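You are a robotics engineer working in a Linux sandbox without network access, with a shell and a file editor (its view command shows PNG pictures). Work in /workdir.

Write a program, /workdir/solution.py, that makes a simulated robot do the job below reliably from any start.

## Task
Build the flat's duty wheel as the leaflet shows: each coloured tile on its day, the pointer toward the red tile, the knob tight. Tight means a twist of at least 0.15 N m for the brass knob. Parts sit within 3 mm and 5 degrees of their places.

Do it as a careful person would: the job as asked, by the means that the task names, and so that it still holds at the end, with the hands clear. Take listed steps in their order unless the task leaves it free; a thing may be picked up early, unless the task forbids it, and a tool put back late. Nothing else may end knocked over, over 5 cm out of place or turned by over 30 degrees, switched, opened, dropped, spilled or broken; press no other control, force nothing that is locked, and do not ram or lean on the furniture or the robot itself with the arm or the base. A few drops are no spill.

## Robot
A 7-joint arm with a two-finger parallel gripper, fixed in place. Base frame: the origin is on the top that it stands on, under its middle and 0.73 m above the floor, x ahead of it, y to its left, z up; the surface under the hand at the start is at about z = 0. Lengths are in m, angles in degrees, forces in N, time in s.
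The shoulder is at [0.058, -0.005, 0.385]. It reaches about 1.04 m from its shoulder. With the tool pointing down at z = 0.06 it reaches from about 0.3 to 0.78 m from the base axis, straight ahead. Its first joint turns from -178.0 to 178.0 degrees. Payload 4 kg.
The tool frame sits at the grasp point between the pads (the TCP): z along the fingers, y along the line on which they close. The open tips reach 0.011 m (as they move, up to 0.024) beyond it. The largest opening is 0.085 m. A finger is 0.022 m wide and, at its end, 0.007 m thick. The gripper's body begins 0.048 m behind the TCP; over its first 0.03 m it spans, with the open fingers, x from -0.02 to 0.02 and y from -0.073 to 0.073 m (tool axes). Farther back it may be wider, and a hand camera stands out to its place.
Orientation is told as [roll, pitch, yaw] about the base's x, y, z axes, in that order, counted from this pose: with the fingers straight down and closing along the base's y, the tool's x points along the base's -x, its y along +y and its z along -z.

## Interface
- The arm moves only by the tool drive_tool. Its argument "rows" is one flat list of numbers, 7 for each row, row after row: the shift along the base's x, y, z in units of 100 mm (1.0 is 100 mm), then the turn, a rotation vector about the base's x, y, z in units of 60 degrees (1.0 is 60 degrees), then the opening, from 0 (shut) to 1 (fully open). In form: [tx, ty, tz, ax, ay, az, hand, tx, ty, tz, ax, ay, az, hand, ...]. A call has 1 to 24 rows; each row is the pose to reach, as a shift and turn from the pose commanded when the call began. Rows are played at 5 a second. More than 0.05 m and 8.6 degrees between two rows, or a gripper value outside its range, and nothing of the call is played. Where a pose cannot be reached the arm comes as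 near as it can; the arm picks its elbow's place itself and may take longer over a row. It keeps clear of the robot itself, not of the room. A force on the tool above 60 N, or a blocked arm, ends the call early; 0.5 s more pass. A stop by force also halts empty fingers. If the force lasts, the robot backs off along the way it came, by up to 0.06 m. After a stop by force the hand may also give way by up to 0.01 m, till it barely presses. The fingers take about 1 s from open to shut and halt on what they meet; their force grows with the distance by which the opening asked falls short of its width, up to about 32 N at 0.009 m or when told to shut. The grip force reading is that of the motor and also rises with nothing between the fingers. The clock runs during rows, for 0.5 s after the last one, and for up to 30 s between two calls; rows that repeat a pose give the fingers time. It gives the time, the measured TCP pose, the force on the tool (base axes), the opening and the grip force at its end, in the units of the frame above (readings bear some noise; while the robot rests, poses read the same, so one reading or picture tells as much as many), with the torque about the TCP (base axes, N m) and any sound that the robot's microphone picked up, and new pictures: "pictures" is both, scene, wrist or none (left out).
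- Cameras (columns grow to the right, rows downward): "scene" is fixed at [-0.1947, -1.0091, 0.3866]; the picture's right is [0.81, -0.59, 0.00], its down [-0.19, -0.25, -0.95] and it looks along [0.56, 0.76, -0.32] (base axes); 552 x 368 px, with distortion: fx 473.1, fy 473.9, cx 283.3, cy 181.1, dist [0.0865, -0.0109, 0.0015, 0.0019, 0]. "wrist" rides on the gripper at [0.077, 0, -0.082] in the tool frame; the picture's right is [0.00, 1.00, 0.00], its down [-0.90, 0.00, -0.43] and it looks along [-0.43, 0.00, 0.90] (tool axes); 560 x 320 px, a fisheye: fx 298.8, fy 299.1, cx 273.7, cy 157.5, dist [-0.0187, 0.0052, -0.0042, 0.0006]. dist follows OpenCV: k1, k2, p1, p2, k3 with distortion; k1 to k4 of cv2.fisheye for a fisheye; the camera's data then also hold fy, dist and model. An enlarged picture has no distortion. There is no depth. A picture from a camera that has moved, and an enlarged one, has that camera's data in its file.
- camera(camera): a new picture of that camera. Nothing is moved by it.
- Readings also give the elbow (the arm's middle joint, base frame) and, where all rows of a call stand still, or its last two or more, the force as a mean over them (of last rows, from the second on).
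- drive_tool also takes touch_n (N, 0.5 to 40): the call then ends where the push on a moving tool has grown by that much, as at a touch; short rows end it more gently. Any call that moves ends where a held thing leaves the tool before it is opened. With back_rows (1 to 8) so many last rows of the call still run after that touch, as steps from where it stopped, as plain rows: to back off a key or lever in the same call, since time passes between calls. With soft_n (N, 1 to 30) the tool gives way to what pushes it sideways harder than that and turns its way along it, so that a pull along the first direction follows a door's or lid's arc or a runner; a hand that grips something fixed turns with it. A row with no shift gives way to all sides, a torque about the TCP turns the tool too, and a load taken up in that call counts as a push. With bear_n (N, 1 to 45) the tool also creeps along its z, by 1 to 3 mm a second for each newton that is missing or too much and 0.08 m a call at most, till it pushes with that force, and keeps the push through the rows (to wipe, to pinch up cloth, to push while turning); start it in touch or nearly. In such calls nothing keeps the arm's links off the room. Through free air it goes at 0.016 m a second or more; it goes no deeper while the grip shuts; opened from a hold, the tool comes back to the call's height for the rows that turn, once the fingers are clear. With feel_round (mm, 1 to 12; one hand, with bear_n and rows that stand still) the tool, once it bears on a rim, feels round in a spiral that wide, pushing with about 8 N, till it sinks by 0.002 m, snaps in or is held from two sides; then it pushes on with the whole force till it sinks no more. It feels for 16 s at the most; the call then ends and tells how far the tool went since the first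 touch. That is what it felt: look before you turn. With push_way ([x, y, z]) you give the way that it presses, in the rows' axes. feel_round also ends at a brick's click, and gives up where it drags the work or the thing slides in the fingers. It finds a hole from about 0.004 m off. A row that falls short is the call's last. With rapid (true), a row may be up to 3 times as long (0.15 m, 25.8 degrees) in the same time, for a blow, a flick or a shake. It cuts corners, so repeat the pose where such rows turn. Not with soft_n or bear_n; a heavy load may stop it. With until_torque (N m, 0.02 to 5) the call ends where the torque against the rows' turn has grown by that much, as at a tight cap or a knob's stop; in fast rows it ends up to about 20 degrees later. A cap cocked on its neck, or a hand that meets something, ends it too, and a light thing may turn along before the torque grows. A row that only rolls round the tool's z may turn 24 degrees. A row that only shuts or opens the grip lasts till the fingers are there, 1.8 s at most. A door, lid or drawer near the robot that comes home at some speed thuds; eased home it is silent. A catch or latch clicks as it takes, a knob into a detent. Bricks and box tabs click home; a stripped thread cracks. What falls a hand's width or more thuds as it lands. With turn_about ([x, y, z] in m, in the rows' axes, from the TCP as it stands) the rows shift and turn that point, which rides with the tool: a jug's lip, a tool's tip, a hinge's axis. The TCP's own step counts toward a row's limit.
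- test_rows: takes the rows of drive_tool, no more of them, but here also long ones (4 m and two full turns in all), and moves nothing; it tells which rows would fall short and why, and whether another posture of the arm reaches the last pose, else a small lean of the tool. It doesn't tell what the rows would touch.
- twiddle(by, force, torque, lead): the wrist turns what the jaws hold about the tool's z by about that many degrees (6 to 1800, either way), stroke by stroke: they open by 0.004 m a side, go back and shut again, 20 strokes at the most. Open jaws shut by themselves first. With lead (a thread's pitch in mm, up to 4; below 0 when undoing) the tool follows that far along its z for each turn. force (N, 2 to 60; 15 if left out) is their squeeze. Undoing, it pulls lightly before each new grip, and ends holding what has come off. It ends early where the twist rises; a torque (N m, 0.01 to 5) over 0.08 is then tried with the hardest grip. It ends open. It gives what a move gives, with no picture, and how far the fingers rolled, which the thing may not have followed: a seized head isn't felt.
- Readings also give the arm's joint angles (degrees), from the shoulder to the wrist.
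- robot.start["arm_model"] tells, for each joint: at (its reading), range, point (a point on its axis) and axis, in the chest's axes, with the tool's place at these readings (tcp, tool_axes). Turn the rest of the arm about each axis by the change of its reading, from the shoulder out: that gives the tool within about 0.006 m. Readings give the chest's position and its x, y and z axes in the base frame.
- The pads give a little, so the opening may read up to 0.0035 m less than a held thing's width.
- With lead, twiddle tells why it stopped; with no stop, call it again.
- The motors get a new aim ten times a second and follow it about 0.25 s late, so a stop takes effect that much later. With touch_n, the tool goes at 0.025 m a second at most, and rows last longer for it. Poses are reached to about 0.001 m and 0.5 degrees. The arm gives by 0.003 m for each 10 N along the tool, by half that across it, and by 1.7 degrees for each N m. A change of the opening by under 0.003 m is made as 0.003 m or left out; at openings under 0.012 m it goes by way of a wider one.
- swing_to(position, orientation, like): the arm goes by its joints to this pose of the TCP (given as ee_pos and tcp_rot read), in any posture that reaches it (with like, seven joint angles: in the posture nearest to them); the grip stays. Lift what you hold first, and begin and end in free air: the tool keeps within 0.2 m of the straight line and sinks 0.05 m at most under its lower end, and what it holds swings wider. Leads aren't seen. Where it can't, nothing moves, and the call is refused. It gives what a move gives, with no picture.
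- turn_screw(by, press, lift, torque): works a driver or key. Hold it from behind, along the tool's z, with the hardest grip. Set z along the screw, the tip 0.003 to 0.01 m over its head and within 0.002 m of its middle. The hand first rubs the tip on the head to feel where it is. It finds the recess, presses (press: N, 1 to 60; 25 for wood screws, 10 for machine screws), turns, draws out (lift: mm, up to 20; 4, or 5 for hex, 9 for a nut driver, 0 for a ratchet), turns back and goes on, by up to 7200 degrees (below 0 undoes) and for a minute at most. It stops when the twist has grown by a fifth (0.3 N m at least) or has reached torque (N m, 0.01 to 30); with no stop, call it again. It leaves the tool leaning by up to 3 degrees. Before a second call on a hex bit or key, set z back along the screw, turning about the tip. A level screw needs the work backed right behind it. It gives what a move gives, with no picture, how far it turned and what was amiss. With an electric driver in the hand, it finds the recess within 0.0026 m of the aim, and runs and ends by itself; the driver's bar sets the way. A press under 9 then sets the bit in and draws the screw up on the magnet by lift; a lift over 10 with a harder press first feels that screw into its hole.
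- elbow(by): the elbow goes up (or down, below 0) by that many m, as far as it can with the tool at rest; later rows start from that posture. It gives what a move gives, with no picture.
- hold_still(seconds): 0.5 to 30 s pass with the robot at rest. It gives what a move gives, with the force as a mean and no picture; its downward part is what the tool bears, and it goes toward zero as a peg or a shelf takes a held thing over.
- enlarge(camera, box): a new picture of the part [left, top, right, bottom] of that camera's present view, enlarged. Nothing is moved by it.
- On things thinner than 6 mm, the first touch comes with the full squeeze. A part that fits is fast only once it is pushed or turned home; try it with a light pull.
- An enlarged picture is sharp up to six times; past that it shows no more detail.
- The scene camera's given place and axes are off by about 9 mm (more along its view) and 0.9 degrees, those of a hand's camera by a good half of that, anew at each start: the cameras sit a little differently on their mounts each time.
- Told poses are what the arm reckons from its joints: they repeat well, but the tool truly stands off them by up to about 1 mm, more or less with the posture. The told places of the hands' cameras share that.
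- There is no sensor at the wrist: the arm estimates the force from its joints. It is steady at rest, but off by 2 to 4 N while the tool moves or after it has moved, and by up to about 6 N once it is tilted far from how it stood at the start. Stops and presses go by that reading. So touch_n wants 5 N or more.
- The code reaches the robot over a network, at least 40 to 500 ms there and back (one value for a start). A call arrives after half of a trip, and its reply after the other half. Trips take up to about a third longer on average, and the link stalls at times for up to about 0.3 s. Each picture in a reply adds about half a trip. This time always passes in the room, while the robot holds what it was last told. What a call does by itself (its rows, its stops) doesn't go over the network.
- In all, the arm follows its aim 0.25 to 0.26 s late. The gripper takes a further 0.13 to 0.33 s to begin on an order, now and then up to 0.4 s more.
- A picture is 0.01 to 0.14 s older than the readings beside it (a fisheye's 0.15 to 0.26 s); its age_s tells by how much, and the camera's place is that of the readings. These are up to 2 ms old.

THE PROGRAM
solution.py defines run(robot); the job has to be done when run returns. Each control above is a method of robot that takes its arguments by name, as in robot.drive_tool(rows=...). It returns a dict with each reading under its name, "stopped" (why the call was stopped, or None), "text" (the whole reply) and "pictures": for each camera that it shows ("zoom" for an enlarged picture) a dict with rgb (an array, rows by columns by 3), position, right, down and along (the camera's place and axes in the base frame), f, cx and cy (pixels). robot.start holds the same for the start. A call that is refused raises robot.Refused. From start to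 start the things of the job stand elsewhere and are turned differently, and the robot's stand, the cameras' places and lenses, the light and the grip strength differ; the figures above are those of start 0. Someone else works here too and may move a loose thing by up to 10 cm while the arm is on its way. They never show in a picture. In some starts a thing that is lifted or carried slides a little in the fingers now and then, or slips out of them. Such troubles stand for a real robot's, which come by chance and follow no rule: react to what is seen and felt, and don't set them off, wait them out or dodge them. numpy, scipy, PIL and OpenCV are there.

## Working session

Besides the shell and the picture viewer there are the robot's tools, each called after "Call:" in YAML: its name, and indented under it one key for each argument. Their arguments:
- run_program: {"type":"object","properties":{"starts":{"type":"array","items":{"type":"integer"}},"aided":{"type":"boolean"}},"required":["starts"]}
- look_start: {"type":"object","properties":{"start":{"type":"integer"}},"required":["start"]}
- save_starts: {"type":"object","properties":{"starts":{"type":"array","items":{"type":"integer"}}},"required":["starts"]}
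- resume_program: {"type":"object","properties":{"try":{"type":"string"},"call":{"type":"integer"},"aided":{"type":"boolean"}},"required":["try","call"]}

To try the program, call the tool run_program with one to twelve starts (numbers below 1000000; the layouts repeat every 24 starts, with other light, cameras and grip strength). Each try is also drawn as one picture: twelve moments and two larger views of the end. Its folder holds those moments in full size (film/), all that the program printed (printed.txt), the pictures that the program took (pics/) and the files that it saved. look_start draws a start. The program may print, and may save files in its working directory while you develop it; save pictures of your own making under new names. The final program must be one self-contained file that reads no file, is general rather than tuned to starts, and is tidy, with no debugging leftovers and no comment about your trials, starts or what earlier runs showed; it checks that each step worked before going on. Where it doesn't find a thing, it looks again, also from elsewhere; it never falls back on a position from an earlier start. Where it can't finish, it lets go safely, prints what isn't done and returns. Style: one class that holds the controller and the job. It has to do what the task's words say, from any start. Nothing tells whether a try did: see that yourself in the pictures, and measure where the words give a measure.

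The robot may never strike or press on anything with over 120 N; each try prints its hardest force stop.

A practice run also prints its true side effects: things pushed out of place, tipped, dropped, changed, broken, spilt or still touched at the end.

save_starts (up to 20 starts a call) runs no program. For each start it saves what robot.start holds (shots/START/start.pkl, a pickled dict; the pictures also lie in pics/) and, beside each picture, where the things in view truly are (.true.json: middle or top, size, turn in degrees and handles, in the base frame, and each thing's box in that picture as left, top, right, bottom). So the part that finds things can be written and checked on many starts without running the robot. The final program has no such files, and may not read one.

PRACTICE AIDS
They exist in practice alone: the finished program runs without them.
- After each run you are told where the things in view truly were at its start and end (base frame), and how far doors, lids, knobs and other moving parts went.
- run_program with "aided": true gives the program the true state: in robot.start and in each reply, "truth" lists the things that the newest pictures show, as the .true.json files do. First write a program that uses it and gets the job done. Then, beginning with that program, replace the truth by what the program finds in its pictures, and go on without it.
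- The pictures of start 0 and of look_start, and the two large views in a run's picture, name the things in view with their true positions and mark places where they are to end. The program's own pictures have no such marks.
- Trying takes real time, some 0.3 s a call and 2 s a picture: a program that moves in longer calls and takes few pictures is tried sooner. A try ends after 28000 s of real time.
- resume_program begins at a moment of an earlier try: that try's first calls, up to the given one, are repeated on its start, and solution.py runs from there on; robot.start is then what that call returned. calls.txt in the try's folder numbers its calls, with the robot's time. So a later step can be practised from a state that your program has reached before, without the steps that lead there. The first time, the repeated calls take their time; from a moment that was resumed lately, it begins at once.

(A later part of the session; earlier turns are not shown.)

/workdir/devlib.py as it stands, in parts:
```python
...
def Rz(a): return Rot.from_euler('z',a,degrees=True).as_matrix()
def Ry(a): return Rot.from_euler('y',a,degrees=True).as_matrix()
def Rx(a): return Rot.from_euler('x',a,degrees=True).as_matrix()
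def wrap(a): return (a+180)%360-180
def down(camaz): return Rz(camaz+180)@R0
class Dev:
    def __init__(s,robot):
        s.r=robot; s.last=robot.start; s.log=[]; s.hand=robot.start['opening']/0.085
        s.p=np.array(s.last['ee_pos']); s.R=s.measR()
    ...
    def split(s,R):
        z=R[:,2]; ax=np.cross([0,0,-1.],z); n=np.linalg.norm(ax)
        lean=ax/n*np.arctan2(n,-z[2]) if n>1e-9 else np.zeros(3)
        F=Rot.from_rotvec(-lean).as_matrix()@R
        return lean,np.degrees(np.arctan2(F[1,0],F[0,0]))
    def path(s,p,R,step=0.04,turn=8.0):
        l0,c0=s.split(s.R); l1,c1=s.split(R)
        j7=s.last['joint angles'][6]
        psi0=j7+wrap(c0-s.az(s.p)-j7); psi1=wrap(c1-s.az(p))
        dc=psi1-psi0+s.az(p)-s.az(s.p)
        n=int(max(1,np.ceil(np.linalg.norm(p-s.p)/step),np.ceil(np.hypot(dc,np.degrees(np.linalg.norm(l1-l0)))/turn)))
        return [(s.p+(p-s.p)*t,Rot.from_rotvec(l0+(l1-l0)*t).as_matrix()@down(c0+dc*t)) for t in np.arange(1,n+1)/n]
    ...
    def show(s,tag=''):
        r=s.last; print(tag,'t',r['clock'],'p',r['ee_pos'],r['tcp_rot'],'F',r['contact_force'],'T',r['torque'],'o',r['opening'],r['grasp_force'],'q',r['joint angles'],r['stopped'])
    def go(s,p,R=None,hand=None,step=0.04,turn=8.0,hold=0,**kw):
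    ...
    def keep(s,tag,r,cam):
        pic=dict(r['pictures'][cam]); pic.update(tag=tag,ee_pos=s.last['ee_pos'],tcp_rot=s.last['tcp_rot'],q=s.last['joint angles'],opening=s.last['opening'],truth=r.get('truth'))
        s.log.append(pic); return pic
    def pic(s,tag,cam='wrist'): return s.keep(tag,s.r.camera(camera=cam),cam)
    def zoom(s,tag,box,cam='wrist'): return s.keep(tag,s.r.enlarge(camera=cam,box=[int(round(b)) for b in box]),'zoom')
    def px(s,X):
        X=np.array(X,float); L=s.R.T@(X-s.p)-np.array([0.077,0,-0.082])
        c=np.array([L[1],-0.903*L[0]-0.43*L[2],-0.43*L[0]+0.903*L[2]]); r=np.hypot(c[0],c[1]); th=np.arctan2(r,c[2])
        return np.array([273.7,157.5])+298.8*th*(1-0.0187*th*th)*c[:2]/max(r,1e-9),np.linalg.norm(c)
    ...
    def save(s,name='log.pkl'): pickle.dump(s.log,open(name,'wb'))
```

```bash
cd /workdir; grep -v -E "^(elbow|chest|mean force|grasp_force|joint angles|contact_force|torque)" runs/007_start0/printed.txt | sed -e "s/'size': \[[^]]*\], //g" | cut -c1-330 | head -34; python3 - <<'E'
import pickle
from PIL import Image
A=pickle.load(open('runs/007_start0/log.pkl','rb'))
W=Image.new('RGB',(560*4,560*4))
for k,p in enumerate(A): W.paste(Image.fromarray(p['rgb']),((k%4)*560,(k//4)*560))
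W.resize((1500,1500),Image.LANCZOS).save('m1.png'); print([p['tag'] for p in A])
E
```

```text
collar shut t 8.7 p [0.0604, -0.3129, 0.0274] [-0.2, 0.0, 89.9] F [-0.4, 0.5, 2.2] T [0.0, -0.24, 0.2] o 0.0402 31.7 q [-90.1, 50.7, 0.4, 131.6, 13.4, -2.4, -13.1] None
SHORT ["joints allow a turn about the tool's z of: [200.0, -280.0]", "stopped in row 2: the force on the tool changed by as much as was asked; the commanded pose now lies on the row's line, as far along as the tool got"] ['chest position', 'chest axes', 'stopped in row 2', 'truth', 'pictures']
collar down t 16.6 p [0.296, -0.3256, 0.0529] [-0.2, 0.0, 89.9] F [0.4, 0.5, 2.4] T [-0.07, -0.13, 0.12] o 0.0402 31.0 q [-55.2, 48.4, -1.1, 115.6, 2.3, 16.0, -37.8] stopped in row 2: the force on the tool changed by as much as was asked; the commanded pose now lies on the row's line, as far along as the tool got
[{'name': 'wooden collar', 'centre': [0.296, -0.325, 0.035], 'yaw': -150.0, 'tilt': 0, 'foot_top_z': [0.026, 0.044]}]
ptr shut t 26.9 p [0.1961, -0.6407, 0.0448] [0.2, 0.0, 89.9] F [0.9, 0.0, 1.2] T [0.06, 0.13, 0.13] o 0.0281 31.9 q [-79.0, 69.9, -2.5, 54.2, 3.2, 56.1, -13.7] None
SHORT ["joints allow a turn about the tool's z of: [290.0, -190.0]", "stopped in row 1: the force on the tool changed by as much as was asked; the commanded pose now lies on the row's line, as far along as the tool got"] ['chest position', 'chest axes', 'stopped in row 1', 'truth', 'pictures']
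ptr down t 34.3 p [0.3123, -0.3244, 0.0806] [0.3, -0.1, -179.9] F [0.5, 0.0, 3.8] T [0.01, 0.05, 0.0] o 0.0281 31.7 q [-63.9, 46.6, -17.0, 113.5, 32.0, 24.3, 22.5] stopped in row 1: the force on the tool changed by as much as was asked; the commanded pose now lies on the row's line, as far along as the tool got
[{'name': 'black pointer', 'centre': [0.312, -0.326, 0.049], 'yaw': -92.0, 'tilt': 0, 'foot_top_z': [0.044, 0.054]}]
knob shut t 46.4 p [0.1912, -0.0154, 0.0407] [0.1, -23.9, 179.8] F [-0.5, 0.7, 1.2] T [-0.11, -0.13, 0.02] o 0.032 31.8 q [-5.8, 55.2, -2.7, 141.1, 26.6, 8.5, -23.6] None
SHORT ["joints allow a turn about the tool's z of: [250.0, -230.0]", "stopped in row 2: the force on the tool changed by as much as was asked; the commanded pose now lies on the row's line, as far along as the tool got"] ['chest position', 'chest axes', 'stopped in row 2', 'truth', 'pictures']
knob set t 52.3 p [0.3505, -0.0602, 0.0407] [0.2, -23.9, 179.8] F [-0.6, 0.1, 3.8] T [-0.03, -0.26, 0.07] o 0.032 32.2 q [-16.7, 55.7, -12.0, 110.8, 20.6, 40.2, -11.3] stopped in row 2: the force on the tool changed by as much as was asked; the commanded pose now lies on the row's line, as far along as the tool got
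[{'name': 'brass knob', 'centre': [0.344, -0.06, 0.021], 'yaw': -90.0, 'tilt': 0, 'foot_top_z': [0.008, 0.034]}]
knob shut2 t 59.6 p [0.3463, -0.0601, 0.0454] [-0.3, 0.0, -180.0] F [-0.1, -0.6, 1.7] T [-0.04, -0.2, 0.18] o 0.032 32.0 q [-11.0, 47.5, 1.9, 135.7, 27.0, -3.6, -14.6] None
[{'name': 'brass knob', 'centre': [0.344, -0.06, 0.091], 'yaw': -90.0, 'tilt': 0, 'foot_top_z': [0.078, 0.104]}]
SHORT ["joints allow a turn about the tool's z of: [250.0, -230.0]", "stopped in row 1: the force on the tool changed by as much as was asked; the commanded pose now lies on the row's line, as far along as the tool got"] ['chest position', 'chest axes', 'stopped in row 1', 'truth', 'pictures']
knob down t 66.3 p [0.2973, -0.3251, 0.0987] [-0.3, 0.3, 135.2] F [0.0, -0.8, 3.7] T [0.01, -0.06, 0.2] o 0.032 31.7 q [-61.7, 42.6, -10.4, 115.3, 17.0, 23.3, -6.4] stopped in row 1: the force on the tool changed by as much as was asked; the commanded pose now lies on the row's line, as far along as the tool got
[{'name': 'black pointer', 'centre': [0.313, -0.325, 0.049], 'yaw': -93.0, 'tilt': 0, 'foot_top_z': [0.044, 0.054]}, {'name': 'brass knob', 'centre': [0.296, -0.324, 0.074], 'yaw': -135.0, 'tilt': 0, 'foot_top_z': [0.061, 0.087]}]
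clock: 133.5
ee_pos: [0.2963, -0.3241, 0.0952]
tcp_rot: [-0.2, -0.7, -94.8]
opening: 0.048
fingers rolled: 950.0
strokes: 6
[{'name': 'black pointer', 'centre': [0.313, -0.325, 0.049], 'yaw': -93.0, 'tilt': 0, 'foot_top_z': [0.044, 0.054]}, {'name': 'brass knob', 'centre': [0.296, -0.324, 0.071], 'yaw': -5.0, 'tilt': 0, 'foot_top_z': [0.058, 0.084]}]
clock: 196.0
ee_pos: [0.2966, -0.3236, 0.0921]
tcp_rot: [-0.5, -0.2, -94.8]
opening: 0.048
fingers rolled: 720.0
strokes: 5
[{'name': 'black pointer', 'centre': [0.313, -0.325, 0.049], 'yaw': -94.0, 'tilt': 0, 'foot_top_z': [0.044, 0.054]}, {'name': 'brass knob', 'centre': [0.296, -0.324, 0.069], 'yaw': -5.0, 'tilt': 0, 'foot_top_z': [0.056, 0.082]}]
clock: 252.3
ee_pos: [0.2964, -0.3238, 0.0901]
tcp_rot: [-0.1, 0.7, -5.2]
['collarheld', 'collarover', 'collarin', 'ptrhover', 'ptrheld', 'ptrover', 'ptrin', 'knobhover', 'knobheld', 'knobset', 'knobheld2', 'knobover', 'scene', 'scene']
```

View /workdir/m1.png

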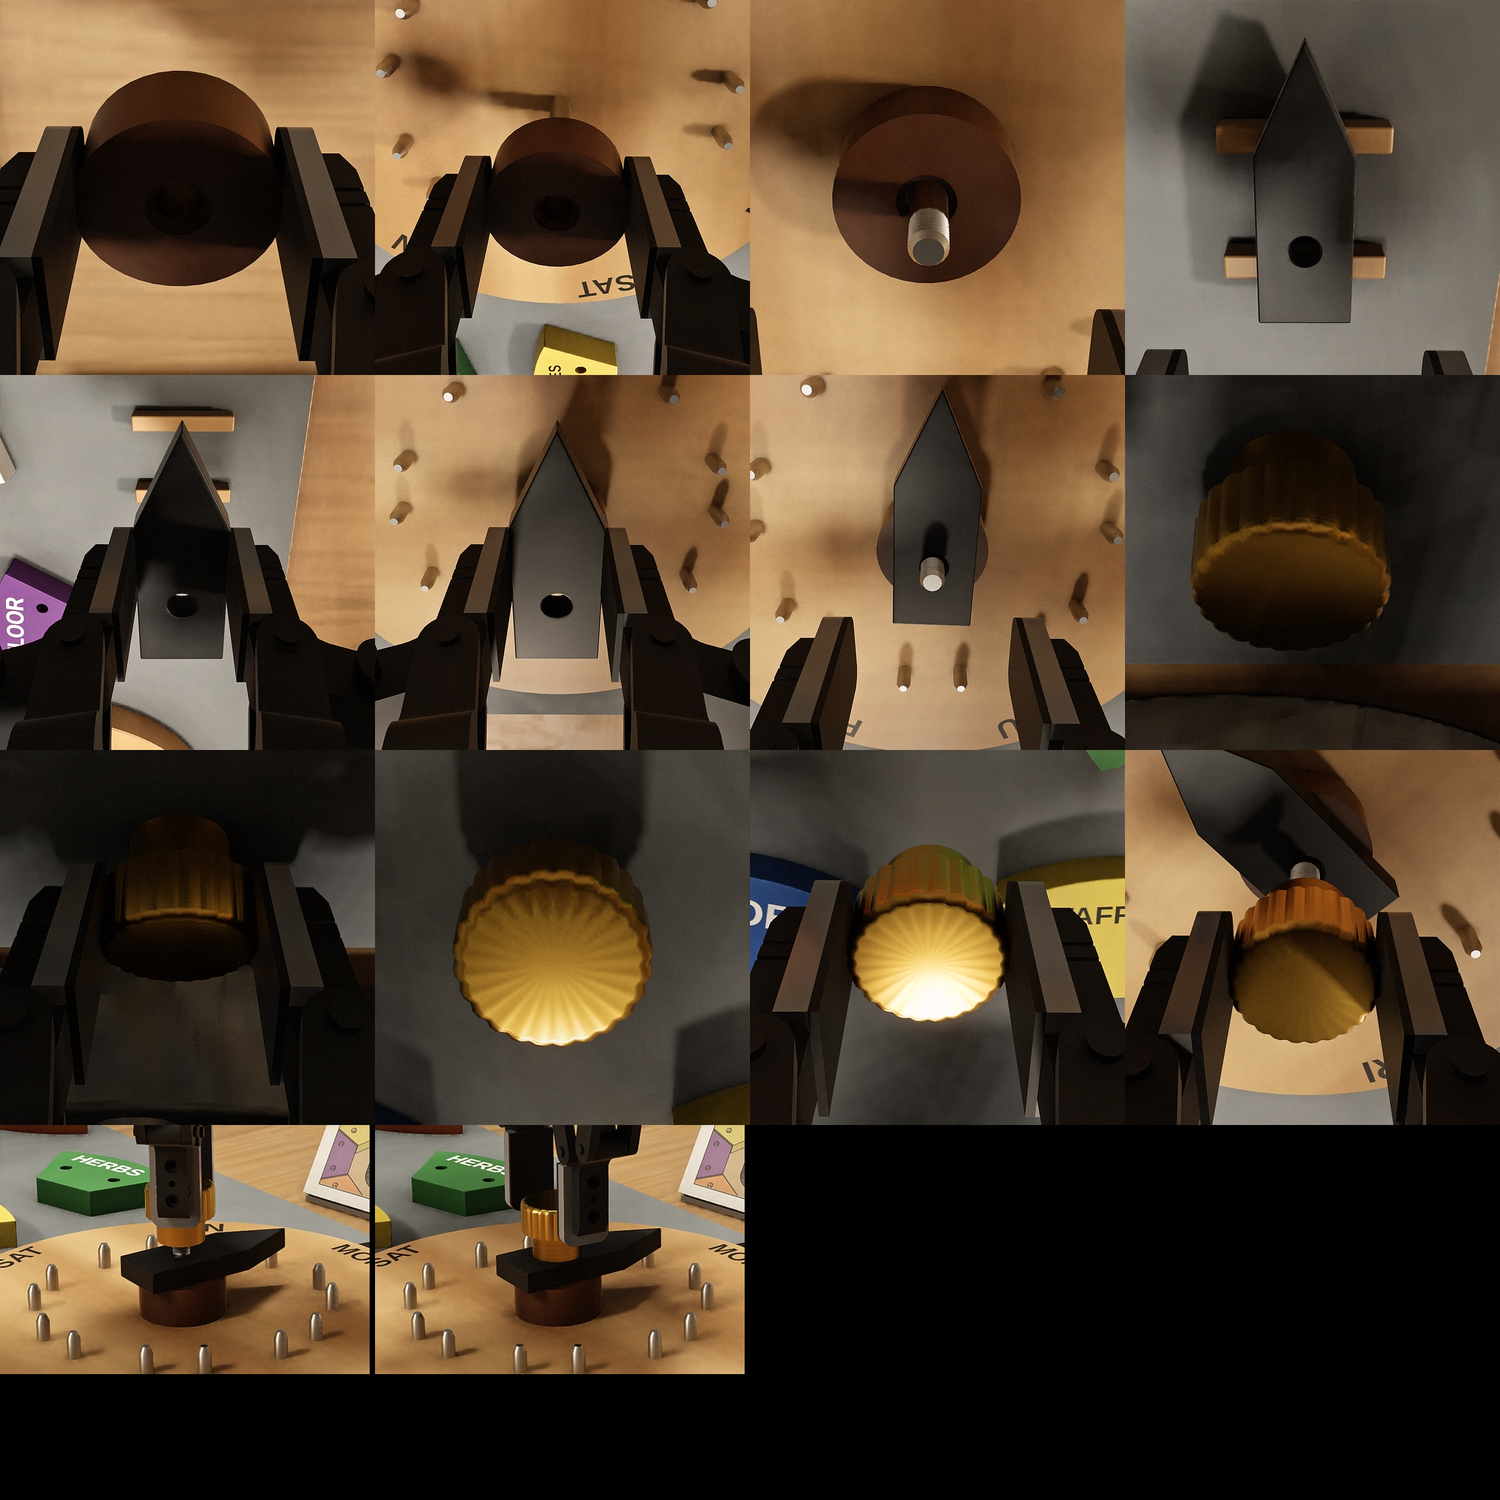

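```bash
cd /workdir
cat > solution.py <<'E'
import sys,os
sys.path.insert(0,'/workdir')
from devlib import *
CAM=np.array([0.077,0,-0.082]); AL=np.array([-0.43,0,0.903])
def run(robot):
    d=Dev(robot)
    T={t['name'].split()[0] if 'tile' in t['name'] else t['name'].split()[-1]:t for t in robot.start['truth']}
    for k in ('scene','wrist'): d.keep('start'+k,robot.start,k)
    m=T['base']['yaw']+90; M=Rz(m); C=np.array(T['base']['centre'])-M[:,0]*0.0135; C[2]=0.026
    def aim(X,az,dist,ang,roll=0):
        R=down(az)@Ry(25.5-ang)@Rx(roll); return np.array(X)-R@(CAM+AL*dist),R
    def box(tag,X,rad):
        u,dd=d.px(X); h=min(160,max(40,rad/dd*298.8)); u=np.clip(u,h,np.array([560,320])-h)
        return d.zoom(tag,[u[0]-h,u[1]-h,u[0]+h,u[1]+h])
    d.go([d.p[0],d.p[1],0.36])
    for k,l in enumerate((0,0.27,-0.27)):
        X=C+M@[-0.01,l,0]; p,R=aim(X,m,0.48,8); d.go(p,R); d.show('survey'); d.zoom('survey',[114,0,434,320])
        if k==0:
            p,R=aim(C+M@[0.12,0,0],m,0.48,0); d.go(p,R); d.pic('leaflet')
    a=d.az(C)
    for psi,ang,roll in ((-110,10,0),(-110,40,0),(0,25,18),(0,25,-18),(110,25,0)):
        p,R=aim(C,a+psi,0.27,ang,roll); d.go(p,R); box('wheel',C,0.15)
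    for n in ('red','white','orange','blue','green','collar','pointer','knob'):
        t=T[n]; X=np.array(t['centre']); a=d.az(X); r=np.hypot(X[0]-0.06,X[1])
        az=a if n in('collar','knob') else t['yaw']+(90 if n=='pointer' else 0)
        if abs(wrap(az-a))>90: az+=180
        if X[0]>0.4 and abs(wrap(az-m))<70: az+=180
        lean=max(0,np.degrees(np.arcsin(np.clip((0.255-r)/0.33,-1,1))))
        R=Rz(a)@Ry(lean)@Rz(-a)@down(az)
        d.go([d.p[0],d.p[1],0.2]); d.go(C+[0,0,0.2],down(d.az(C)+wrap(az-a))); d.go(X-R[:,2]*0.09,R); box(n,X,0.065 if n not in('collar','knob') else 0.045)
    if abs(robot.start['ee_pos'][0]-0.4623)<1e-3:
        d.go([0.33,-0.45,0.15],down(0)); d.zoom('hand',[200,100,400,280],'scene')
    d.save()
E
```

```text
(no output)
```

Call:
run_program:
  starts: [3,4,7,9,11,20]
  aided: true

```text
start 3: the program crashed; ended at 0 s after 1 calls; force stops 0; side effects: none; picture: runs/008_start3/film.png
truly, at the start (base frame, m): red duty tile middle [0.412, -0.539, 0.016], turned -102.0 degrees; blue duty tile middle [0.303, 0.053, 0.016], turned -107.0 degrees; white duty tile middle [0.376, -0.746, 0.016], turned -27.0 degrees; green duty tile middle [0.417, -0.12, 0.016], turned -94.0 degrees; orange duty tile middle [0.457, 0.029, 0.016], turned 19.0 degrees; purple duty tile middle [0.285, -0.525, 0.016], turned -99.0 degrees; yellow duty tile middle [0.285, -0.125, 0.016], turned -87.0 degrees; wooden collar middle [0.114, -0.412, 0.013], turned 85.0 degrees; black pointer middle [0.195, -0.642, 0.023], turned -180.0 degrees; brass knob middle [0.185, -0.015, 0.021], turned -90.0 degrees; duty wheel leaflet middle [0.624, -0.357, 0.133], turned -76.0 degrees; duty wheel base middle [0.309, -0.325, 0.037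], turned -90.0 degrees; grey craft mat middle [0.295, -0.325, 0.009], turned -90.0 degrees
truly, at the end (base frame, m): red duty tile middle [0.412, -0.539, 0.016], turned -102.0 degrees; blue duty tile middle [0.303, 0.053, 0.016], turned -107.0 degrees; white duty tile middle [0.376, -0.746, 0.016], turned -27.0 degrees; green duty tile middle [0.417, -0.12, 0.016], turned -94.0 degrees; orange duty tile middle [0.457, 0.029, 0.016], turned 19.0 degrees; purple duty tile middle [0.285, -0.525, 0.016], turned -99.0 degrees; yellow duty tile middle [0.285, -0.125, 0.016], turned -87.0 degrees; wooden collar middle [0.114, -0.412, 0.013], turned 85.0 degrees; black pointer middle [0.195, -0.642, 0.023], turned -180.0 degrees; brass knob middle [0.185, -0.015, 0.021], turned -90.0 degrees; duty wheel leaflet middle [0.624, -0.357, 0.133], turned -76.0 degrees; duty wheel base middle [0.309, -0.325, 0.037], turned -90.0 degrees; grey craft mat middle [0.295, -0.325, 0.009], turned -90.0 degrees
Traceback (most recent call last):
  File "solution.py", line 15, in run
    d.go([d.p[0],d.p[1],0.36])
    ~~~~^^^^^^^^^^^^^^^^^^^^^^
  File "/workdir/devlib.py", line 40, in go
    s.last=s.r.drive_tool(rows=s.rows(c,s.hand),**kw); s.p,s.R=c[-1]
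           ~~~~~~~~~~~~~~^^^^^^^^^^^^^^^^^^^^^^^^^^^^
Refused: 1.0035294117647058 is not a number from 0 to 1

start 4: the program crashed; ended at 0 s after 1 calls; force stops 0; side effects: none; picture: runs/008_start4/film.png
truly, at the start (base frame, m): red duty tile middle [0.38, -0.475, 0.016], turned -82.0 degrees; blue duty tile middle [0.302, 0.155, 0.014], turned 168.0 degrees; white duty tile middle [0.362, -0.664, 0.016], turned -176.0 degrees; green duty tile middle [0.4, -0.081, 0.016], turned -153.0 degrees; orange duty tile middle [0.475, 0.062, 0.014], turned -19.0 degrees; purple duty tile middle [0.285, -0.475, 0.016], turned -99.0 degrees; yellow duty tile middle [0.285, -0.075, 0.016], turned -87.0 degrees; wooden collar middle [0.12, -0.251, 0.014], turned -59.0 degrees; black pointer middle [0.195, -0.592, 0.023], turned -180.0 degrees; brass knob middle [0.185, 0.035, 0.021], turned -90.0 degrees; duty wheel leaflet middle [0.597, -0.247, 0.133], turned -93.0 degrees; duty wheel base middle [0.309, -0.275, 0.037], turned -90.0 degrees; grey craft mat middle [0.295, -0.275, 0.009], turned -90.0 degrees
truly, at the end (base frame, m): red duty tile middle [0.38, -0.475, 0.016], turned -82.0 degrees; blue duty tile middle [0.302, 0.155, 0.014], turned 168.0 degrees; white duty tile middle [0.362, -0.664, 0.016], turned -176.0 degrees; green duty tile middle [0.4, -0.081, 0.016], turned -153.0 degrees; orange duty tile middle [0.475, 0.062, 0.014], turned -19.0 degrees; purple duty tile middle [0.285, -0.475, 0.016], turned -99.0 degrees; yellow duty tile middle [0.285, -0.075, 0.016], turned -87.0 degrees; wooden collar middle [0.12, -0.251, 0.014], turned -59.0 degrees; black pointer middle [0.195, -0.592, 0.023], turned -180.0 degrees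; brass knob middle [0.185, 0.035, 0.021], turned -90.0 degrees; duty wheel leaflet middle [0.597, -0.247, 0.133], turned -93.0 degrees; duty wheel base middle [0.309, -0.275, 0.037], turned -90.0 degrees; grey craft mat middle [0.295, -0.275, 0.009], turned -90.0 degrees
Traceback (most recent call last):
  File "solution.py", line 15, in run
    d.go([d.p[0],d.p[1],0.36])
    ~~~~^^^^^^^^^^^^^^^^^^^^^^
  File "/workdir/devlib.py", line 40, in go
    s.last=s.r.drive_tool(rows=s.rows(c,s.hand),**kw); s.p,s.R=c[-1]
           ~~~~~~~~~~~~~~^^^^^^^^^^^^^^^^^^^^^^^^^^^^
Refused: 1.0011764705882351 is not a number from 0 to 1

start 7: the program crashed; ended at 0 s after 1 calls; force stops 0; side effects: none; picture: runs/008_start7/film.png
truly, at the start (base frame, m): red duty tile middle [0.38, -0.525, 0.016], turned -82.0 degrees; blue duty tile middle [0.306, 0.067, 0.016], turned -14.0 degrees; white duty tile middle [0.446, -0.675, 0.016], turned -99.0 degrees; green duty tile middle [0.449, -0.121, 0.016], turned 115.0 degrees; orange duty tile middle [0.434, 0.077, 0.016], turned 149.0 degrees; purple duty tile middle [0.285, -0.525, 0.016], turned -99.0 degrees; yellow duty tile middle [0.304, -0.119, 0.016], turned 23.0 degrees; wooden collar middle [0.126, -0.408, 0.016], turned 128.0 degrees; black pointer middle [0.195, -0.642, 0.023], turned -180.0 degrees; brass knob middle [0.185, -0.015, 0.021], turned -90.0 degrees; duty wheel base middle [0.309, -0.325, 0.037], turned -90.0 degrees; grey craft mat middle [0.295, -0.325, 0.009], turned -90.0 degrees
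truly, at the end (base frame, m): red duty tile middle [0.38, -0.525, 0.016], turned -82.0 degrees; blue duty tile middle [0.306, 0.067, 0.016], turned -14.0 degrees; white duty tile middle [0.446, -0.675, 0.016], turned -99.0 degrees; green duty tile middle [0.449, -0.121, 0.016], turned 115.0 degrees; orange duty tile middle [0.434, 0.077, 0.016], turned 149.0 degrees; purple duty tile middle [0.285, -0.525, 0.016], turned -99.0 degrees; yellow duty tile middle [0.304, -0.119, 0.016], turned 23.0 degrees; wooden collar middle [0.126, -0.408, 0.016], turned 128.0 degrees; black pointer middle [0.195, -0.642, 0.023], turned -180.0 degrees; brass knob middle [0.185, -0.015, 0.021], turned -90.0 degrees; duty wheel base middle [0.309, -0.325, 0.037], turned -90.0 degrees; grey craft mat middle [0.295, -0.325, 0.009], turned -90.0 degrees
Traceback (most recent call last):
  File "solution.py", line 15, in run
    d.go([d.p[0],d.p[1],0.36])
    ~~~~^^^^^^^^^^^^^^^^^^^^^^
  File "/workdir/devlib.py", line 40, in go
    s.last=s.r.drive_tool(rows=s.rows(c,s.hand),**kw); s.p,s.R=c[-1]
           ~~~~~~~~~~~~~~^^^^^^^^^^^^^^^^^^^^^^^^^^^^
Refused: 1.0035294117647058 is not a number from 0 to 1

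start 9: the program crashed; ended at 0 s after 0 calls; force stops 0; side effects: none; picture: runs/008_start9/film.png
truly, at the start (base frame, m): red duty tile middle [0.681, -0.077, 0.016], turned -79.0 degrees; blue duty tile middle [0.243, 0.195, 0.016], turned 148.0 degrees; white duty tile middle [0.653, -0.254, 0.016], turned 151.0 degrees; green duty tile middle [0.426, 0.206, 0.016], turned -134.0 degrees; orange duty tile middle [0.291, 0.322, 0.016], turned 37.0 degrees; purple duty tile middle [0.573, -0.17, 0.016], turned -54.0 degrees; yellow duty tile middle [0.327, 0.137, 0.016], turned -149.0 degrees; wooden collar middle [0.368, -0.181, 0.017], turned 3.0 degrees; black pointer middle [0.592, -0.316, 0.023], turned -135.0 degrees; brass knob middle [0.141, 0.12, 0.021], turned -45.0 degrees
truly, at the end (base frame, m): red duty tile middle [0.681, -0.077, 0.016], turned -79.0 degrees; blue duty tile middle [0.243, 0.195, 0.016], turned 148.0 degrees; white duty tile middle [0.653, -0.254, 0.016], turned 151.0 degrees; green duty tile middle [0.426, 0.206, 0.016], turned -134.0 degrees; orange duty tile middle [0.291, 0.322, 0.016], turned 37.0 degrees; purple duty tile middle [0.573, -0.17, 0.016], turned -54.0 degrees; yellow duty tile middle [0.327, 0.137, 0.016], turned -149.0 degrees; wooden collar middle [0.368, -0.181, 0.017], turned 3.0 degrees; black pointer middle [0.592, -0.316, 0.023], turned -135.0 degrees; brass knob middle [0.141, 0.12, 0.021], turned -45.0 degrees
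Traceback (most recent call last):
  File "solution.py", line 9, in run
    m=T['base']['yaw']+90; M=Rz(m); C=np.array(T['base']['centre'])-M[:,0]*0.0135; C[2]=0.026
      ~^^^^^^^^
KeyError: 'base'

start 11: the program crashed; ended at 0 s after 1 calls; force stops 0; side effects: none; picture: runs/008_start11/film.png
truly, at the start (base frame, m): red duty tile middle [0.364, -0.526, 0.016], turned 98.0 degrees; blue duty tile middle [0.289, 0.104, 0.014], turned 114.0 degrees; white duty tile middle [0.318, -0.685, 0.016], turned 10.0 degrees; green duty tile middle [0.38, -0.125, 0.016], turned -76.0 degrees; orange duty tile middle [0.455, 0.04, 0.016], turned -161.0 degrees; purple duty tile middle [0.285, -0.525, 0.016], turned -99.0 degrees; yellow duty tile middle [0.286, -0.145, 0.016], turned -104.0 degrees; wooden collar middle [0.185, -0.125, 0.017], turned -90.0 degrees; black pointer middle [0.195, -0.642, 0.023], turned -180.0 degrees; brass knob middle [0.185, -0.015, 0.021], turned -90.0 degrees; duty wheel base middle [0.309, -0.325, 0.037], turned -90.0 degrees; grey craft mat middle [0.295, -0.325, 0.009], turned -90.0 degrees; duty wheel leaflet middle [0.613, -0.306, 0.133], turned -93.0 degrees
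truly, at the end (base frame, m): red duty tile middle [0.364, -0.526, 0.016], turned 98.0 degrees; blue duty tile middle [0.289, 0.104, 0.014], turned 114.0 degrees; white duty tile middle [0.318, -0.685, 0.016], turned 10.0 degrees; green duty tile middle [0.38, -0.125, 0.016], turned -76.0 degrees; orange duty tile middle [0.455, 0.04, 0.016], turned -161.0 degrees; purple duty tile middle [0.285, -0.525, 0.016], turned -99.0 degrees; yellow duty tile middle [0.286, -0.145, 0.016], turned -104.0 degrees; wooden collar middle [0.185, -0.125, 0.017], turned -90.0 degrees; black pointer middle [0.195, -0.642, 0.023], turned -180.0 degrees; brass knob middle [0.185, -0.015, 0.021], turned -90.0 degrees; duty wheel base middle [0.309, -0.325, 0.037], turned -90.0 degrees; grey craft mat middle [0.295, -0.325, 0.009], turned -90.0 degrees; duty wheel leaflet middle [0.613, -0.306, 0.133], turned -93.0 degrees
Traceback (most recent call last):
  File "solution.py", line 15, in run
    d.go([d.p[0],d.p[1],0.36])
    ~~~~^^^^^^^^^^^^^^^^^^^^^^
  File "/workdir/devlib.py", line 40, in go
    s.last=s.r.drive_tool(rows=s.rows(c,s.hand),**kw); s.p,s.R=c[-1]
           ~~~~~~~~~~~~~~^^^^^^^^^^^^^^^^^^^^^^^^^^^^
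Refused: 1.0011764705882351 is not a number from 0 to 1

start 20: the program ran to its end; ended at 95 s after 53 calls; force stops 0; side effects: none; picture: runs/008_start20/film.png
truly, at the start (base frame, m): red duty tile middle [0.396, -0.466, 0.016], turned 29.0 degrees; blue duty tile middle [0.29, 0.15, 0.014], turned 8.0 degrees; white duty tile middle [0.268, -0.704, 0.014], turned 68.0 degrees; green duty tile middle [0.446, -0.077, 0.016], turned 86.0 degrees; orange duty tile middle [0.437, 0.131, 0.016], turned 22.0 degrees; purple duty tile middle [0.285, -0.475, 0.016], turned -99.0 degrees; yellow duty tile middle [0.335, -0.082, 0.016], turned 122.0 degrees; wooden collar middle [0.092, -0.157, 0.009], turned -66.0 degrees; black pointer middle [0.195, -0.592, 0.023], turned -180.0 degrees; brass knob middle [0.185, 0.035, 0.021], turned -90.0 degrees; duty wheel base middle [0.309, -0.275, 0.037], turned -90.0 degrees; grey craft mat middle [0.295, -0.275, 0.009], turned -90.0 degrees
truly, at the end (base frame, m): red duty tile middle [0.396, -0.466, 0.016], turned 29.0 degrees; blue duty tile middle [0.29, 0.15, 0.014], turned 8.0 degrees; white duty tile middle [0.268, -0.704, 0.014], turned 68.0 degrees; green duty tile middle [0.446, -0.077, 0.016], turned 86.0 degrees; orange duty tile middle [0.437, 0.131, 0.016], turned 22.0 degrees; purple duty tile middle [0.285, -0.475, 0.016], turned -99.0 degrees; yellow duty tile middle [0.335, -0.082, 0.016], turned 122.0 degrees; wooden collar middle [0.092, -0.157, 0.009], turned -66.0 degrees; black pointer middle [0.195, -0.592, 0.023], turned -180.0 degrees; brass knob middle [0.185, 0.035, 0.021], turned -90.0 degrees; duty wheel base middle [0.309, -0.275, 0.037], turned -90.0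 degrees; grey craft mat middle [0.295, -0.275, 0.009], turned -90.0 degrees
survey t 7.2 p [0.3033, -0.275, 0.4002] [0.0, 17.4, -179.9] F [-1.3, -3.5, -1.7] T [0.49, -0.33, 0.18] o 0.085 0.1 q [-91.7, 4.0, -31.9, 107.0, -14.7, 61.6, 66.1] None
survey t 11.7 p [0.3032, -0.0046, 0.3997] [0.2, 17.5, -180.0] F [-1.1, -3.2, -0.7] T [0.29, -0.4, 0.13] o 0.085 0.0 q [-91.6, -39.9, -36.3, 125.6, -37.9, 80.5, 64.2] None
survey t 15.3 p [0.3025, -0.5453, 0.3988] [-0.2, 17.4, -179.9] F [-0.3, -1.1, -2.1] T [0.13, -0.08, -0.04] o 0.085 0.0 q [-90.8, 41.5, -36.9, 56.9, 8.0, 79.8, 62.3] None
SHORT ['out of reach, approached as far as the arm can: row 3 (row 3: joint 4 at its end (1 is at the shoulder); short by 0.032 m and 0.0 degrees)', "joints allow a turn about the tool's z of: [130.0, -210.0]"] ["joints allow a turn about the tool's z of", 'chest position', 'chest axes', 'truth', 'pictures']
```

```bash
cd /workdir; sed -i "s#s.hand=robot.start\['opening'\]/0.085#s.hand=1.0#" devlib.py
sed -i "s#m=T\['base'\]\['yaw'\]+90; M=Rz(m); C=.*#m=T['knob']['yaw']+90; M=Rz(m); C=np.array(T['knob']['centre'])+M@[0.11,-0.31,0]; C[2]=0.026#" solution.py; sed -i "s/d.show('survey'); //" solution.py
```

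```text
(no output)
```

Call:
run_program:
  starts: [3,4,7,9,11]
  aided: true

```text
start 3: the program ran to its end; ended at 114 s after 58 calls; force stops 0; side effects: none; picture: runs/009_start3/film.png
truly, at the start (base frame, m): red duty tile middle [0.412, -0.539, 0.016], turned -102.0 degrees; blue duty tile middle [0.303, 0.053, 0.016], turned -107.0 degrees; white duty tile middle [0.376, -0.746, 0.016], turned -27.0 degrees; green duty tile middle [0.417, -0.12, 0.016], turned -94.0 degrees; orange duty tile middle [0.457, 0.029, 0.016], turned 19.0 degrees; purple duty tile middle [0.285, -0.525, 0.016], turned -99.0 degrees; yellow duty tile middle [0.285, -0.125, 0.016], turned -87.0 degrees; wooden collar middle [0.114, -0.412, 0.013], turned 85.0 degrees; black pointer middle [0.195, -0.642, 0.023], turned -180.0 degrees; brass knob middle [0.185, -0.015, 0.021], turned -90.0 degrees; duty wheel leaflet middle [0.624, -0.357, 0.133], turned -76.0 degrees; duty wheel base middle [0.309, -0.325, 0.037], turned -90.0 degrees; grey craft mat middle [0.295, -0.325, 0.009], turned -90.0 degrees
truly, at the end (base frame, m): red duty tile middle [0.412, -0.539, 0.016], turned -102.0 degrees; blue duty tile middle [0.303, 0.053, 0.016], turned -107.0 degrees; white duty tile middle [0.376, -0.746, 0.016], turned -27.0 degrees; green duty tile middle [0.417, -0.12, 0.016], turned -94.0 degrees; orange duty tile middle [0.457, 0.029, 0.016], turned 19.0 degrees; purple duty tile middle [0.285, -0.525, 0.016], turned -99.0 degrees; yellow duty tile middle [0.285, -0.125, 0.016], turned -87.0 degrees; wooden collar middle [0.114, -0.412, 0.013], turned 85.0 degrees; black pointer middle [0.195, -0.642, 0.023], turned -180.0 degrees;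 brass knob middle [0.185, -0.015, 0.021], turned -90.0 degrees; duty wheel base middle [0.309, -0.325, 0.037], turned -90.0 degrees; grey craft mat middle [0.295, -0.325, 0.009], turned -90.0 degrees; duty wheel leaflet middle [0.624, -0.357, 0.133], turned -76.0 degrees; brown potting mat middle [0.32, -0.325, -0.266], turned -90.0 degrees
SHORT ['out of reach, approached as far as the arm can: row 10 (row 10: joint 4 at its end (1 is at the shoulder); short by 0.006 m and 0.0 degrees)', "joints allow a turn about the tool's z of: [220.0, -130.0]"] ["joints allow a turn about the tool's z of", 'chest position', 'chest axes', 'truth', 'pictures']
SHORT ['out of reach, approached as far as the arm can: row 2 (row 2: joint 4 at its end (1 is at the shoulder); short by 0.025 m and 0.0 degrees)', "joints allow a turn about the tool's z of: [220.0, -130.0]"] ["joints allow a turn about the tool's z of", 'chest position', 'chest axes', 'truth', 'pictures']

start 4: the program ran to its end; ended at 110 s after 54 calls; force stops 0; side effects: none; picture: runs/009_start4/film.png
truly, at the start (base frame, m): red duty tile middle [0.38, -0.475, 0.016], turned -82.0 degrees; blue duty tile middle [0.302, 0.155, 0.014], turned 168.0 degrees; white duty tile middle [0.362, -0.664, 0.016], turned -176.0 degrees; green duty tile middle [0.4, -0.081, 0.016], turned -153.0 degrees; orange duty tile middle [0.475, 0.062, 0.014], turned -19.0 degrees; purple duty tile middle [0.285, -0.475, 0.016], turned -99.0 degrees; yellow duty tile middle [0.285, -0.075, 0.016], turned -87.0 degrees; wooden collar middle [0.12, -0.251, 0.014], turned -59.0 degrees; black pointer middle [0.195, -0.592, 0.023], turned -180.0 degrees; brass knob middle [0.185, 0.035, 0.021], turned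 -90.0 degrees; duty wheel leaflet middle [0.597, -0.247, 0.133], turned -93.0 degrees; duty wheel base middle [0.309, -0.275, 0.037], turned -90.0 degrees; grey craft mat middle [0.295, -0.275, 0.009], turned -90.0 degrees
truly, at the end (base frame, m): red duty tile middle [0.38, -0.475, 0.016], turned -82.0 degrees; blue duty tile middle [0.302, 0.155, 0.014], turned 168.0 degrees; white duty tile middle [0.362, -0.664, 0.016], turned -176.0 degrees; green duty tile middle [0.4, -0.081, 0.016], turned -153.0 degrees; orange duty tile middle [0.475, 0.062, 0.014], turned -19.0 degrees; purple duty tile middle [0.285, -0.475, 0.016], turned -99.0 degrees; yellow duty tile middle [0.285, -0.075, 0.016], turned -87.0 degrees; wooden collar middle [0.12, -0.251, 0.014], turned -59.0 degrees; black pointer middle [0.195, -0.592, 0.023], turned -180.0 degrees; brass knob middle [0.185, 0.035, 0.021], turned -90.0 degrees; duty wheel base middle [0.309, -0.275, 0.037], turned -90.0 degrees; grey craft mat middle [0.295, -0.275, 0.009], turned -90.0 degrees
SHORT ['out of reach, approached as far as the arm can: row 3 (row 3: joint 4 at its end (1 is at the shoulder); short by 0.011 m and 0.0 degrees)', "joints allow a turn about the tool's z of: [250.0, -100.0]"] ["joints allow a turn about the tool's z of", 'chest position', 'chest axes', 'truth', 'pictures']

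start 7: the program ran to its end; ended at 109 s after 56 calls; force stops 0; side effects: none; picture: runs/009_start7/film.png
truly, at the start (base frame, m): red duty tile middle [0.38, -0.525, 0.016], turned -82.0 degrees; blue duty tile middle [0.306, 0.067, 0.016], turned -14.0 degrees; white duty tile middle [0.446, -0.675, 0.016], turned -99.0 degrees; green duty tile middle [0.449, -0.121, 0.016], turned 115.0 degrees; orange duty tile middle [0.434, 0.077, 0.016], turned 149.0 degrees; purple duty tile middle [0.285, -0.525, 0.016], turned -99.0 degrees; yellow duty tile middle [0.304, -0.119, 0.016], turned 23.0 degrees; wooden collar middle [0.126, -0.408, 0.016], turned 128.0 degrees; black pointer middle [0.195, -0.642, 0.023], turned -180.0 degrees; brass knob middle [0.185, -0.015, 0.021], turned -90.0 degrees; duty wheel base middle [0.309, -0.325, 0.037], turned -90.0 degrees; grey craft mat middle [0.295, -0.325, 0.009], turned -90.0 degrees
truly, at the end (base frame, m): red duty tile middle [0.38, -0.525, 0.016], turned -82.0 degrees; blue duty tile middle [0.306, 0.067, 0.016], turned -14.0 degrees; white duty tile middle [0.446, -0.675, 0.016], turned -99.0 degrees; green duty tile middle [0.449, -0.121, 0.016], turned 115.0 degrees; orange duty tile middle [0.434, 0.077, 0.016], turned 149.0 degrees; purple duty tile middle [0.285, -0.525, 0.016], turned -99.0 degrees; yellow duty tile middle [0.304, -0.119, 0.016], turned 23.0 degrees; wooden collar middle [0.126, -0.408, 0.016], turned 128.0 degrees; black pointer middle [0.195, -0.642, 0.023], turned -180.0 degrees; brass knob middle [0.185, -0.015, 0.021], turned -90.0 degrees; duty wheel base middle [0.309, -0.325, 0.037], turned -90.0 degrees; grey craft mat middle [0.295, -0.325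, 0.009], turned -90.0 degrees
SHORT ['out of reach, approached as far as the arm can: row 9 (row 9: joint 4 at its end (1 is at the shoulder); short by 0.005 m and 0.0 degrees)', "joints allow a turn about the tool's z of: [130.0, -210.0]"] ["joints allow a turn about the tool's z of", 'chest position', 'chest axes', 'truth', 'pictures']
SHORT ['out of reach, approached as far as the arm can: row 3 (row 3: joint 4 at its end (1 is at the shoulder); short by 0.028 m and 0.0 degrees)', "joints allow a turn about the tool's z of: [130.0, -210.0]"] ["joints allow a turn about the tool's z of", 'chest position', 'chest axes', 'truth', 'pictures']

start 9: the program ran to its end; ended at 90 s after 54 calls; force stops 0; side effects: none; picture: runs/009_start9/film.png
truly, at the start (base frame, m): red duty tile middle [0.681, -0.077, 0.016], turned -79.0 degrees; blue duty tile middle [0.243, 0.195, 0.016], turned 148.0 degrees; white duty tile middle [0.653, -0.254, 0.016], turned 151.0 degrees; green duty tile middle [0.426, 0.206, 0.016], turned -134.0 degrees; orange duty tile middle [0.291, 0.322, 0.016], turned 37.0 degrees; purple duty tile middle [0.573, -0.17, 0.016], turned -54.0 degrees; yellow duty tile middle [0.327, 0.137, 0.016], turned -149.0 degrees; wooden collar middle [0.368, -0.181, 0.017], turned 3.0 degrees; black pointer middle [0.592, -0.316, 0.023], turned -135.0 degrees; brass knob middle [0.141, 0.12, 0.021], turned -45.0 degrees
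truly, at the end (base frame, m): red duty tile middle [0.681, -0.077, 0.016], turned -79.0 degrees; blue duty tile middle [0.243, 0.195, 0.016], turned 148.0 degrees; white duty tile middle [0.653, -0.254, 0.016], turned 151.0 degrees; green duty tile middle [0.426, 0.206, 0.016], turned -134.0 degrees; orange duty tile middle [0.291, 0.322, 0.016], turned 37.0 degrees; purple duty tile middle [0.573, -0.17, 0.016], turned -54.0 degrees; yellow duty tile middle [0.327, 0.137, 0.016], turned -149.0 degrees; wooden collar middle [0.368, -0.181, 0.017], turned 3.0 degrees; black pointer middle [0.592, -0.316, 0.023], turned -135.0 degrees; brass knob middle [0.141, 0.12, 0.021], turned -45.0 degrees; duty wheel base middle [0.448, -0.012, 0.037], turned -45.0 degrees; grey craft mat middle [0.438, -0.021, 0.009], turned -45.0 degrees
SHORT ["out of reach, approached as far as the arm can: row 9 (row 9: the arm would meet the robot's body; short by 0.013 m and 2.0 degrees)", "joints allow a turn about the tool's z of: [260.0, -260.0]"] ["joints allow a turn about the tool's z of", 'chest position', 'chest axes', 'truth', 'pictures']

start 11: the program ran to its end; ended at 117 s after 56 calls; force stops 0; side effects: none; picture: runs/009_start11/film.png
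truly, at the start (base frame, m): red duty tile middle [0.364, -0.526, 0.016], turned 98.0 degrees; blue duty tile middle [0.289, 0.104, 0.014], turned 114.0 degrees; white duty tile middle [0.318, -0.685, 0.016], turned 10.0 degrees; green duty tile middle [0.38, -0.125, 0.016], turned -76.0 degrees; orange duty tile middle [0.455, 0.04, 0.016], turned -161.0 degrees; purple duty tile middle [0.285, -0.525, 0.016], turned -99.0 degrees; yellow duty tile middle [0.286, -0.145, 0.016], turned -104.0 degrees; wooden collar middle [0.185, -0.125, 0.017], turned -90.0 degrees; black pointer middle [0.195, -0.642, 0.023], turned -180.0 degrees; brass knob middle [0.185, -0.015, 0.021], turned -90.0 degrees; duty wheel base middle [0.309, -0.325, 0.037], turned -90.0 degrees; grey craft mat middle [0.295, -0.325, 0.009], turned -90.0 degrees; duty wheel leaflet middle [0.613, -0.306, 0.133], turned -93.0 degrees
truly, at the end (base frame, m): red duty tile middle [0.364, -0.526, 0.016], turned 98.0 degrees; blue duty tile middle [0.289, 0.104, 0.014], turned 114.0 degrees; white duty tile middle [0.318, -0.685, 0.016], turned 10.0 degrees; green duty tile middle [0.38, -0.125, 0.016], turned -76.0 degrees; orange duty tile middle [0.455, 0.04, 0.016], turned -161.0 degrees; purple duty tile middle [0.285, -0.525, 0.016], turned -99.0 degrees; yellow duty tile middle [0.286, -0.145, 0.016], turned -104.0 degrees; wooden collar middle [0.185, -0.125, 0.017], turned -90.0 degrees; black pointer middle [0.195, -0.642, 0.023], turned -180.0 degrees; brass knob middle [0.185, -0.015, 0.021], turned -90.0 degrees; duty wheel base middle [0.309, -0.325, 0.037], turned -90.0 degrees; grey craft mat middle [0.295, -0.325, 0.009], turned -90.0 degrees
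SHORT ['out of reach, approached as far as the arm can: row 3 (row 3: joint 4 at its end (1 is at the shoulder); short by 0.021 m and 0.0 degrees)', "joints allow a turn about the tool's z of: [250.0, -90.0]"] ["joints allow a turn about the tool's z of", 'chest position', 'chest axes', 'truth', 'pictures']
```

```bash
cd /workdir; python3 - <<'E'
import pickle,glob
from PIL import Image
F=sorted(glob.glob('runs/009_*/log.pkl'))+['runs/008_start20/log.pkl']
W=Image.new('RGB',(560*5,560*len(F)))
for j,f in enumerate(F):
    A=pickle.load(open(f,'rb'))
    for k,p in enumerate([A[i] for i in (2,3,4,5,6)]): W.paste(Image.fromarray(p['rgb']),(k*560,j*560))
W.resize((1500,300*len(F)),Image.LANCZOS).save('m1.png'); print(F)
E
```

```text
['runs/009_start11/log.pkl', 'runs/009_start3/log.pkl', 'runs/009_start4/log.pkl', 'runs/009_start7/log.pkl', 'runs/009_start9/log.pkl', 'runs/008_start20/log.pkl']
```

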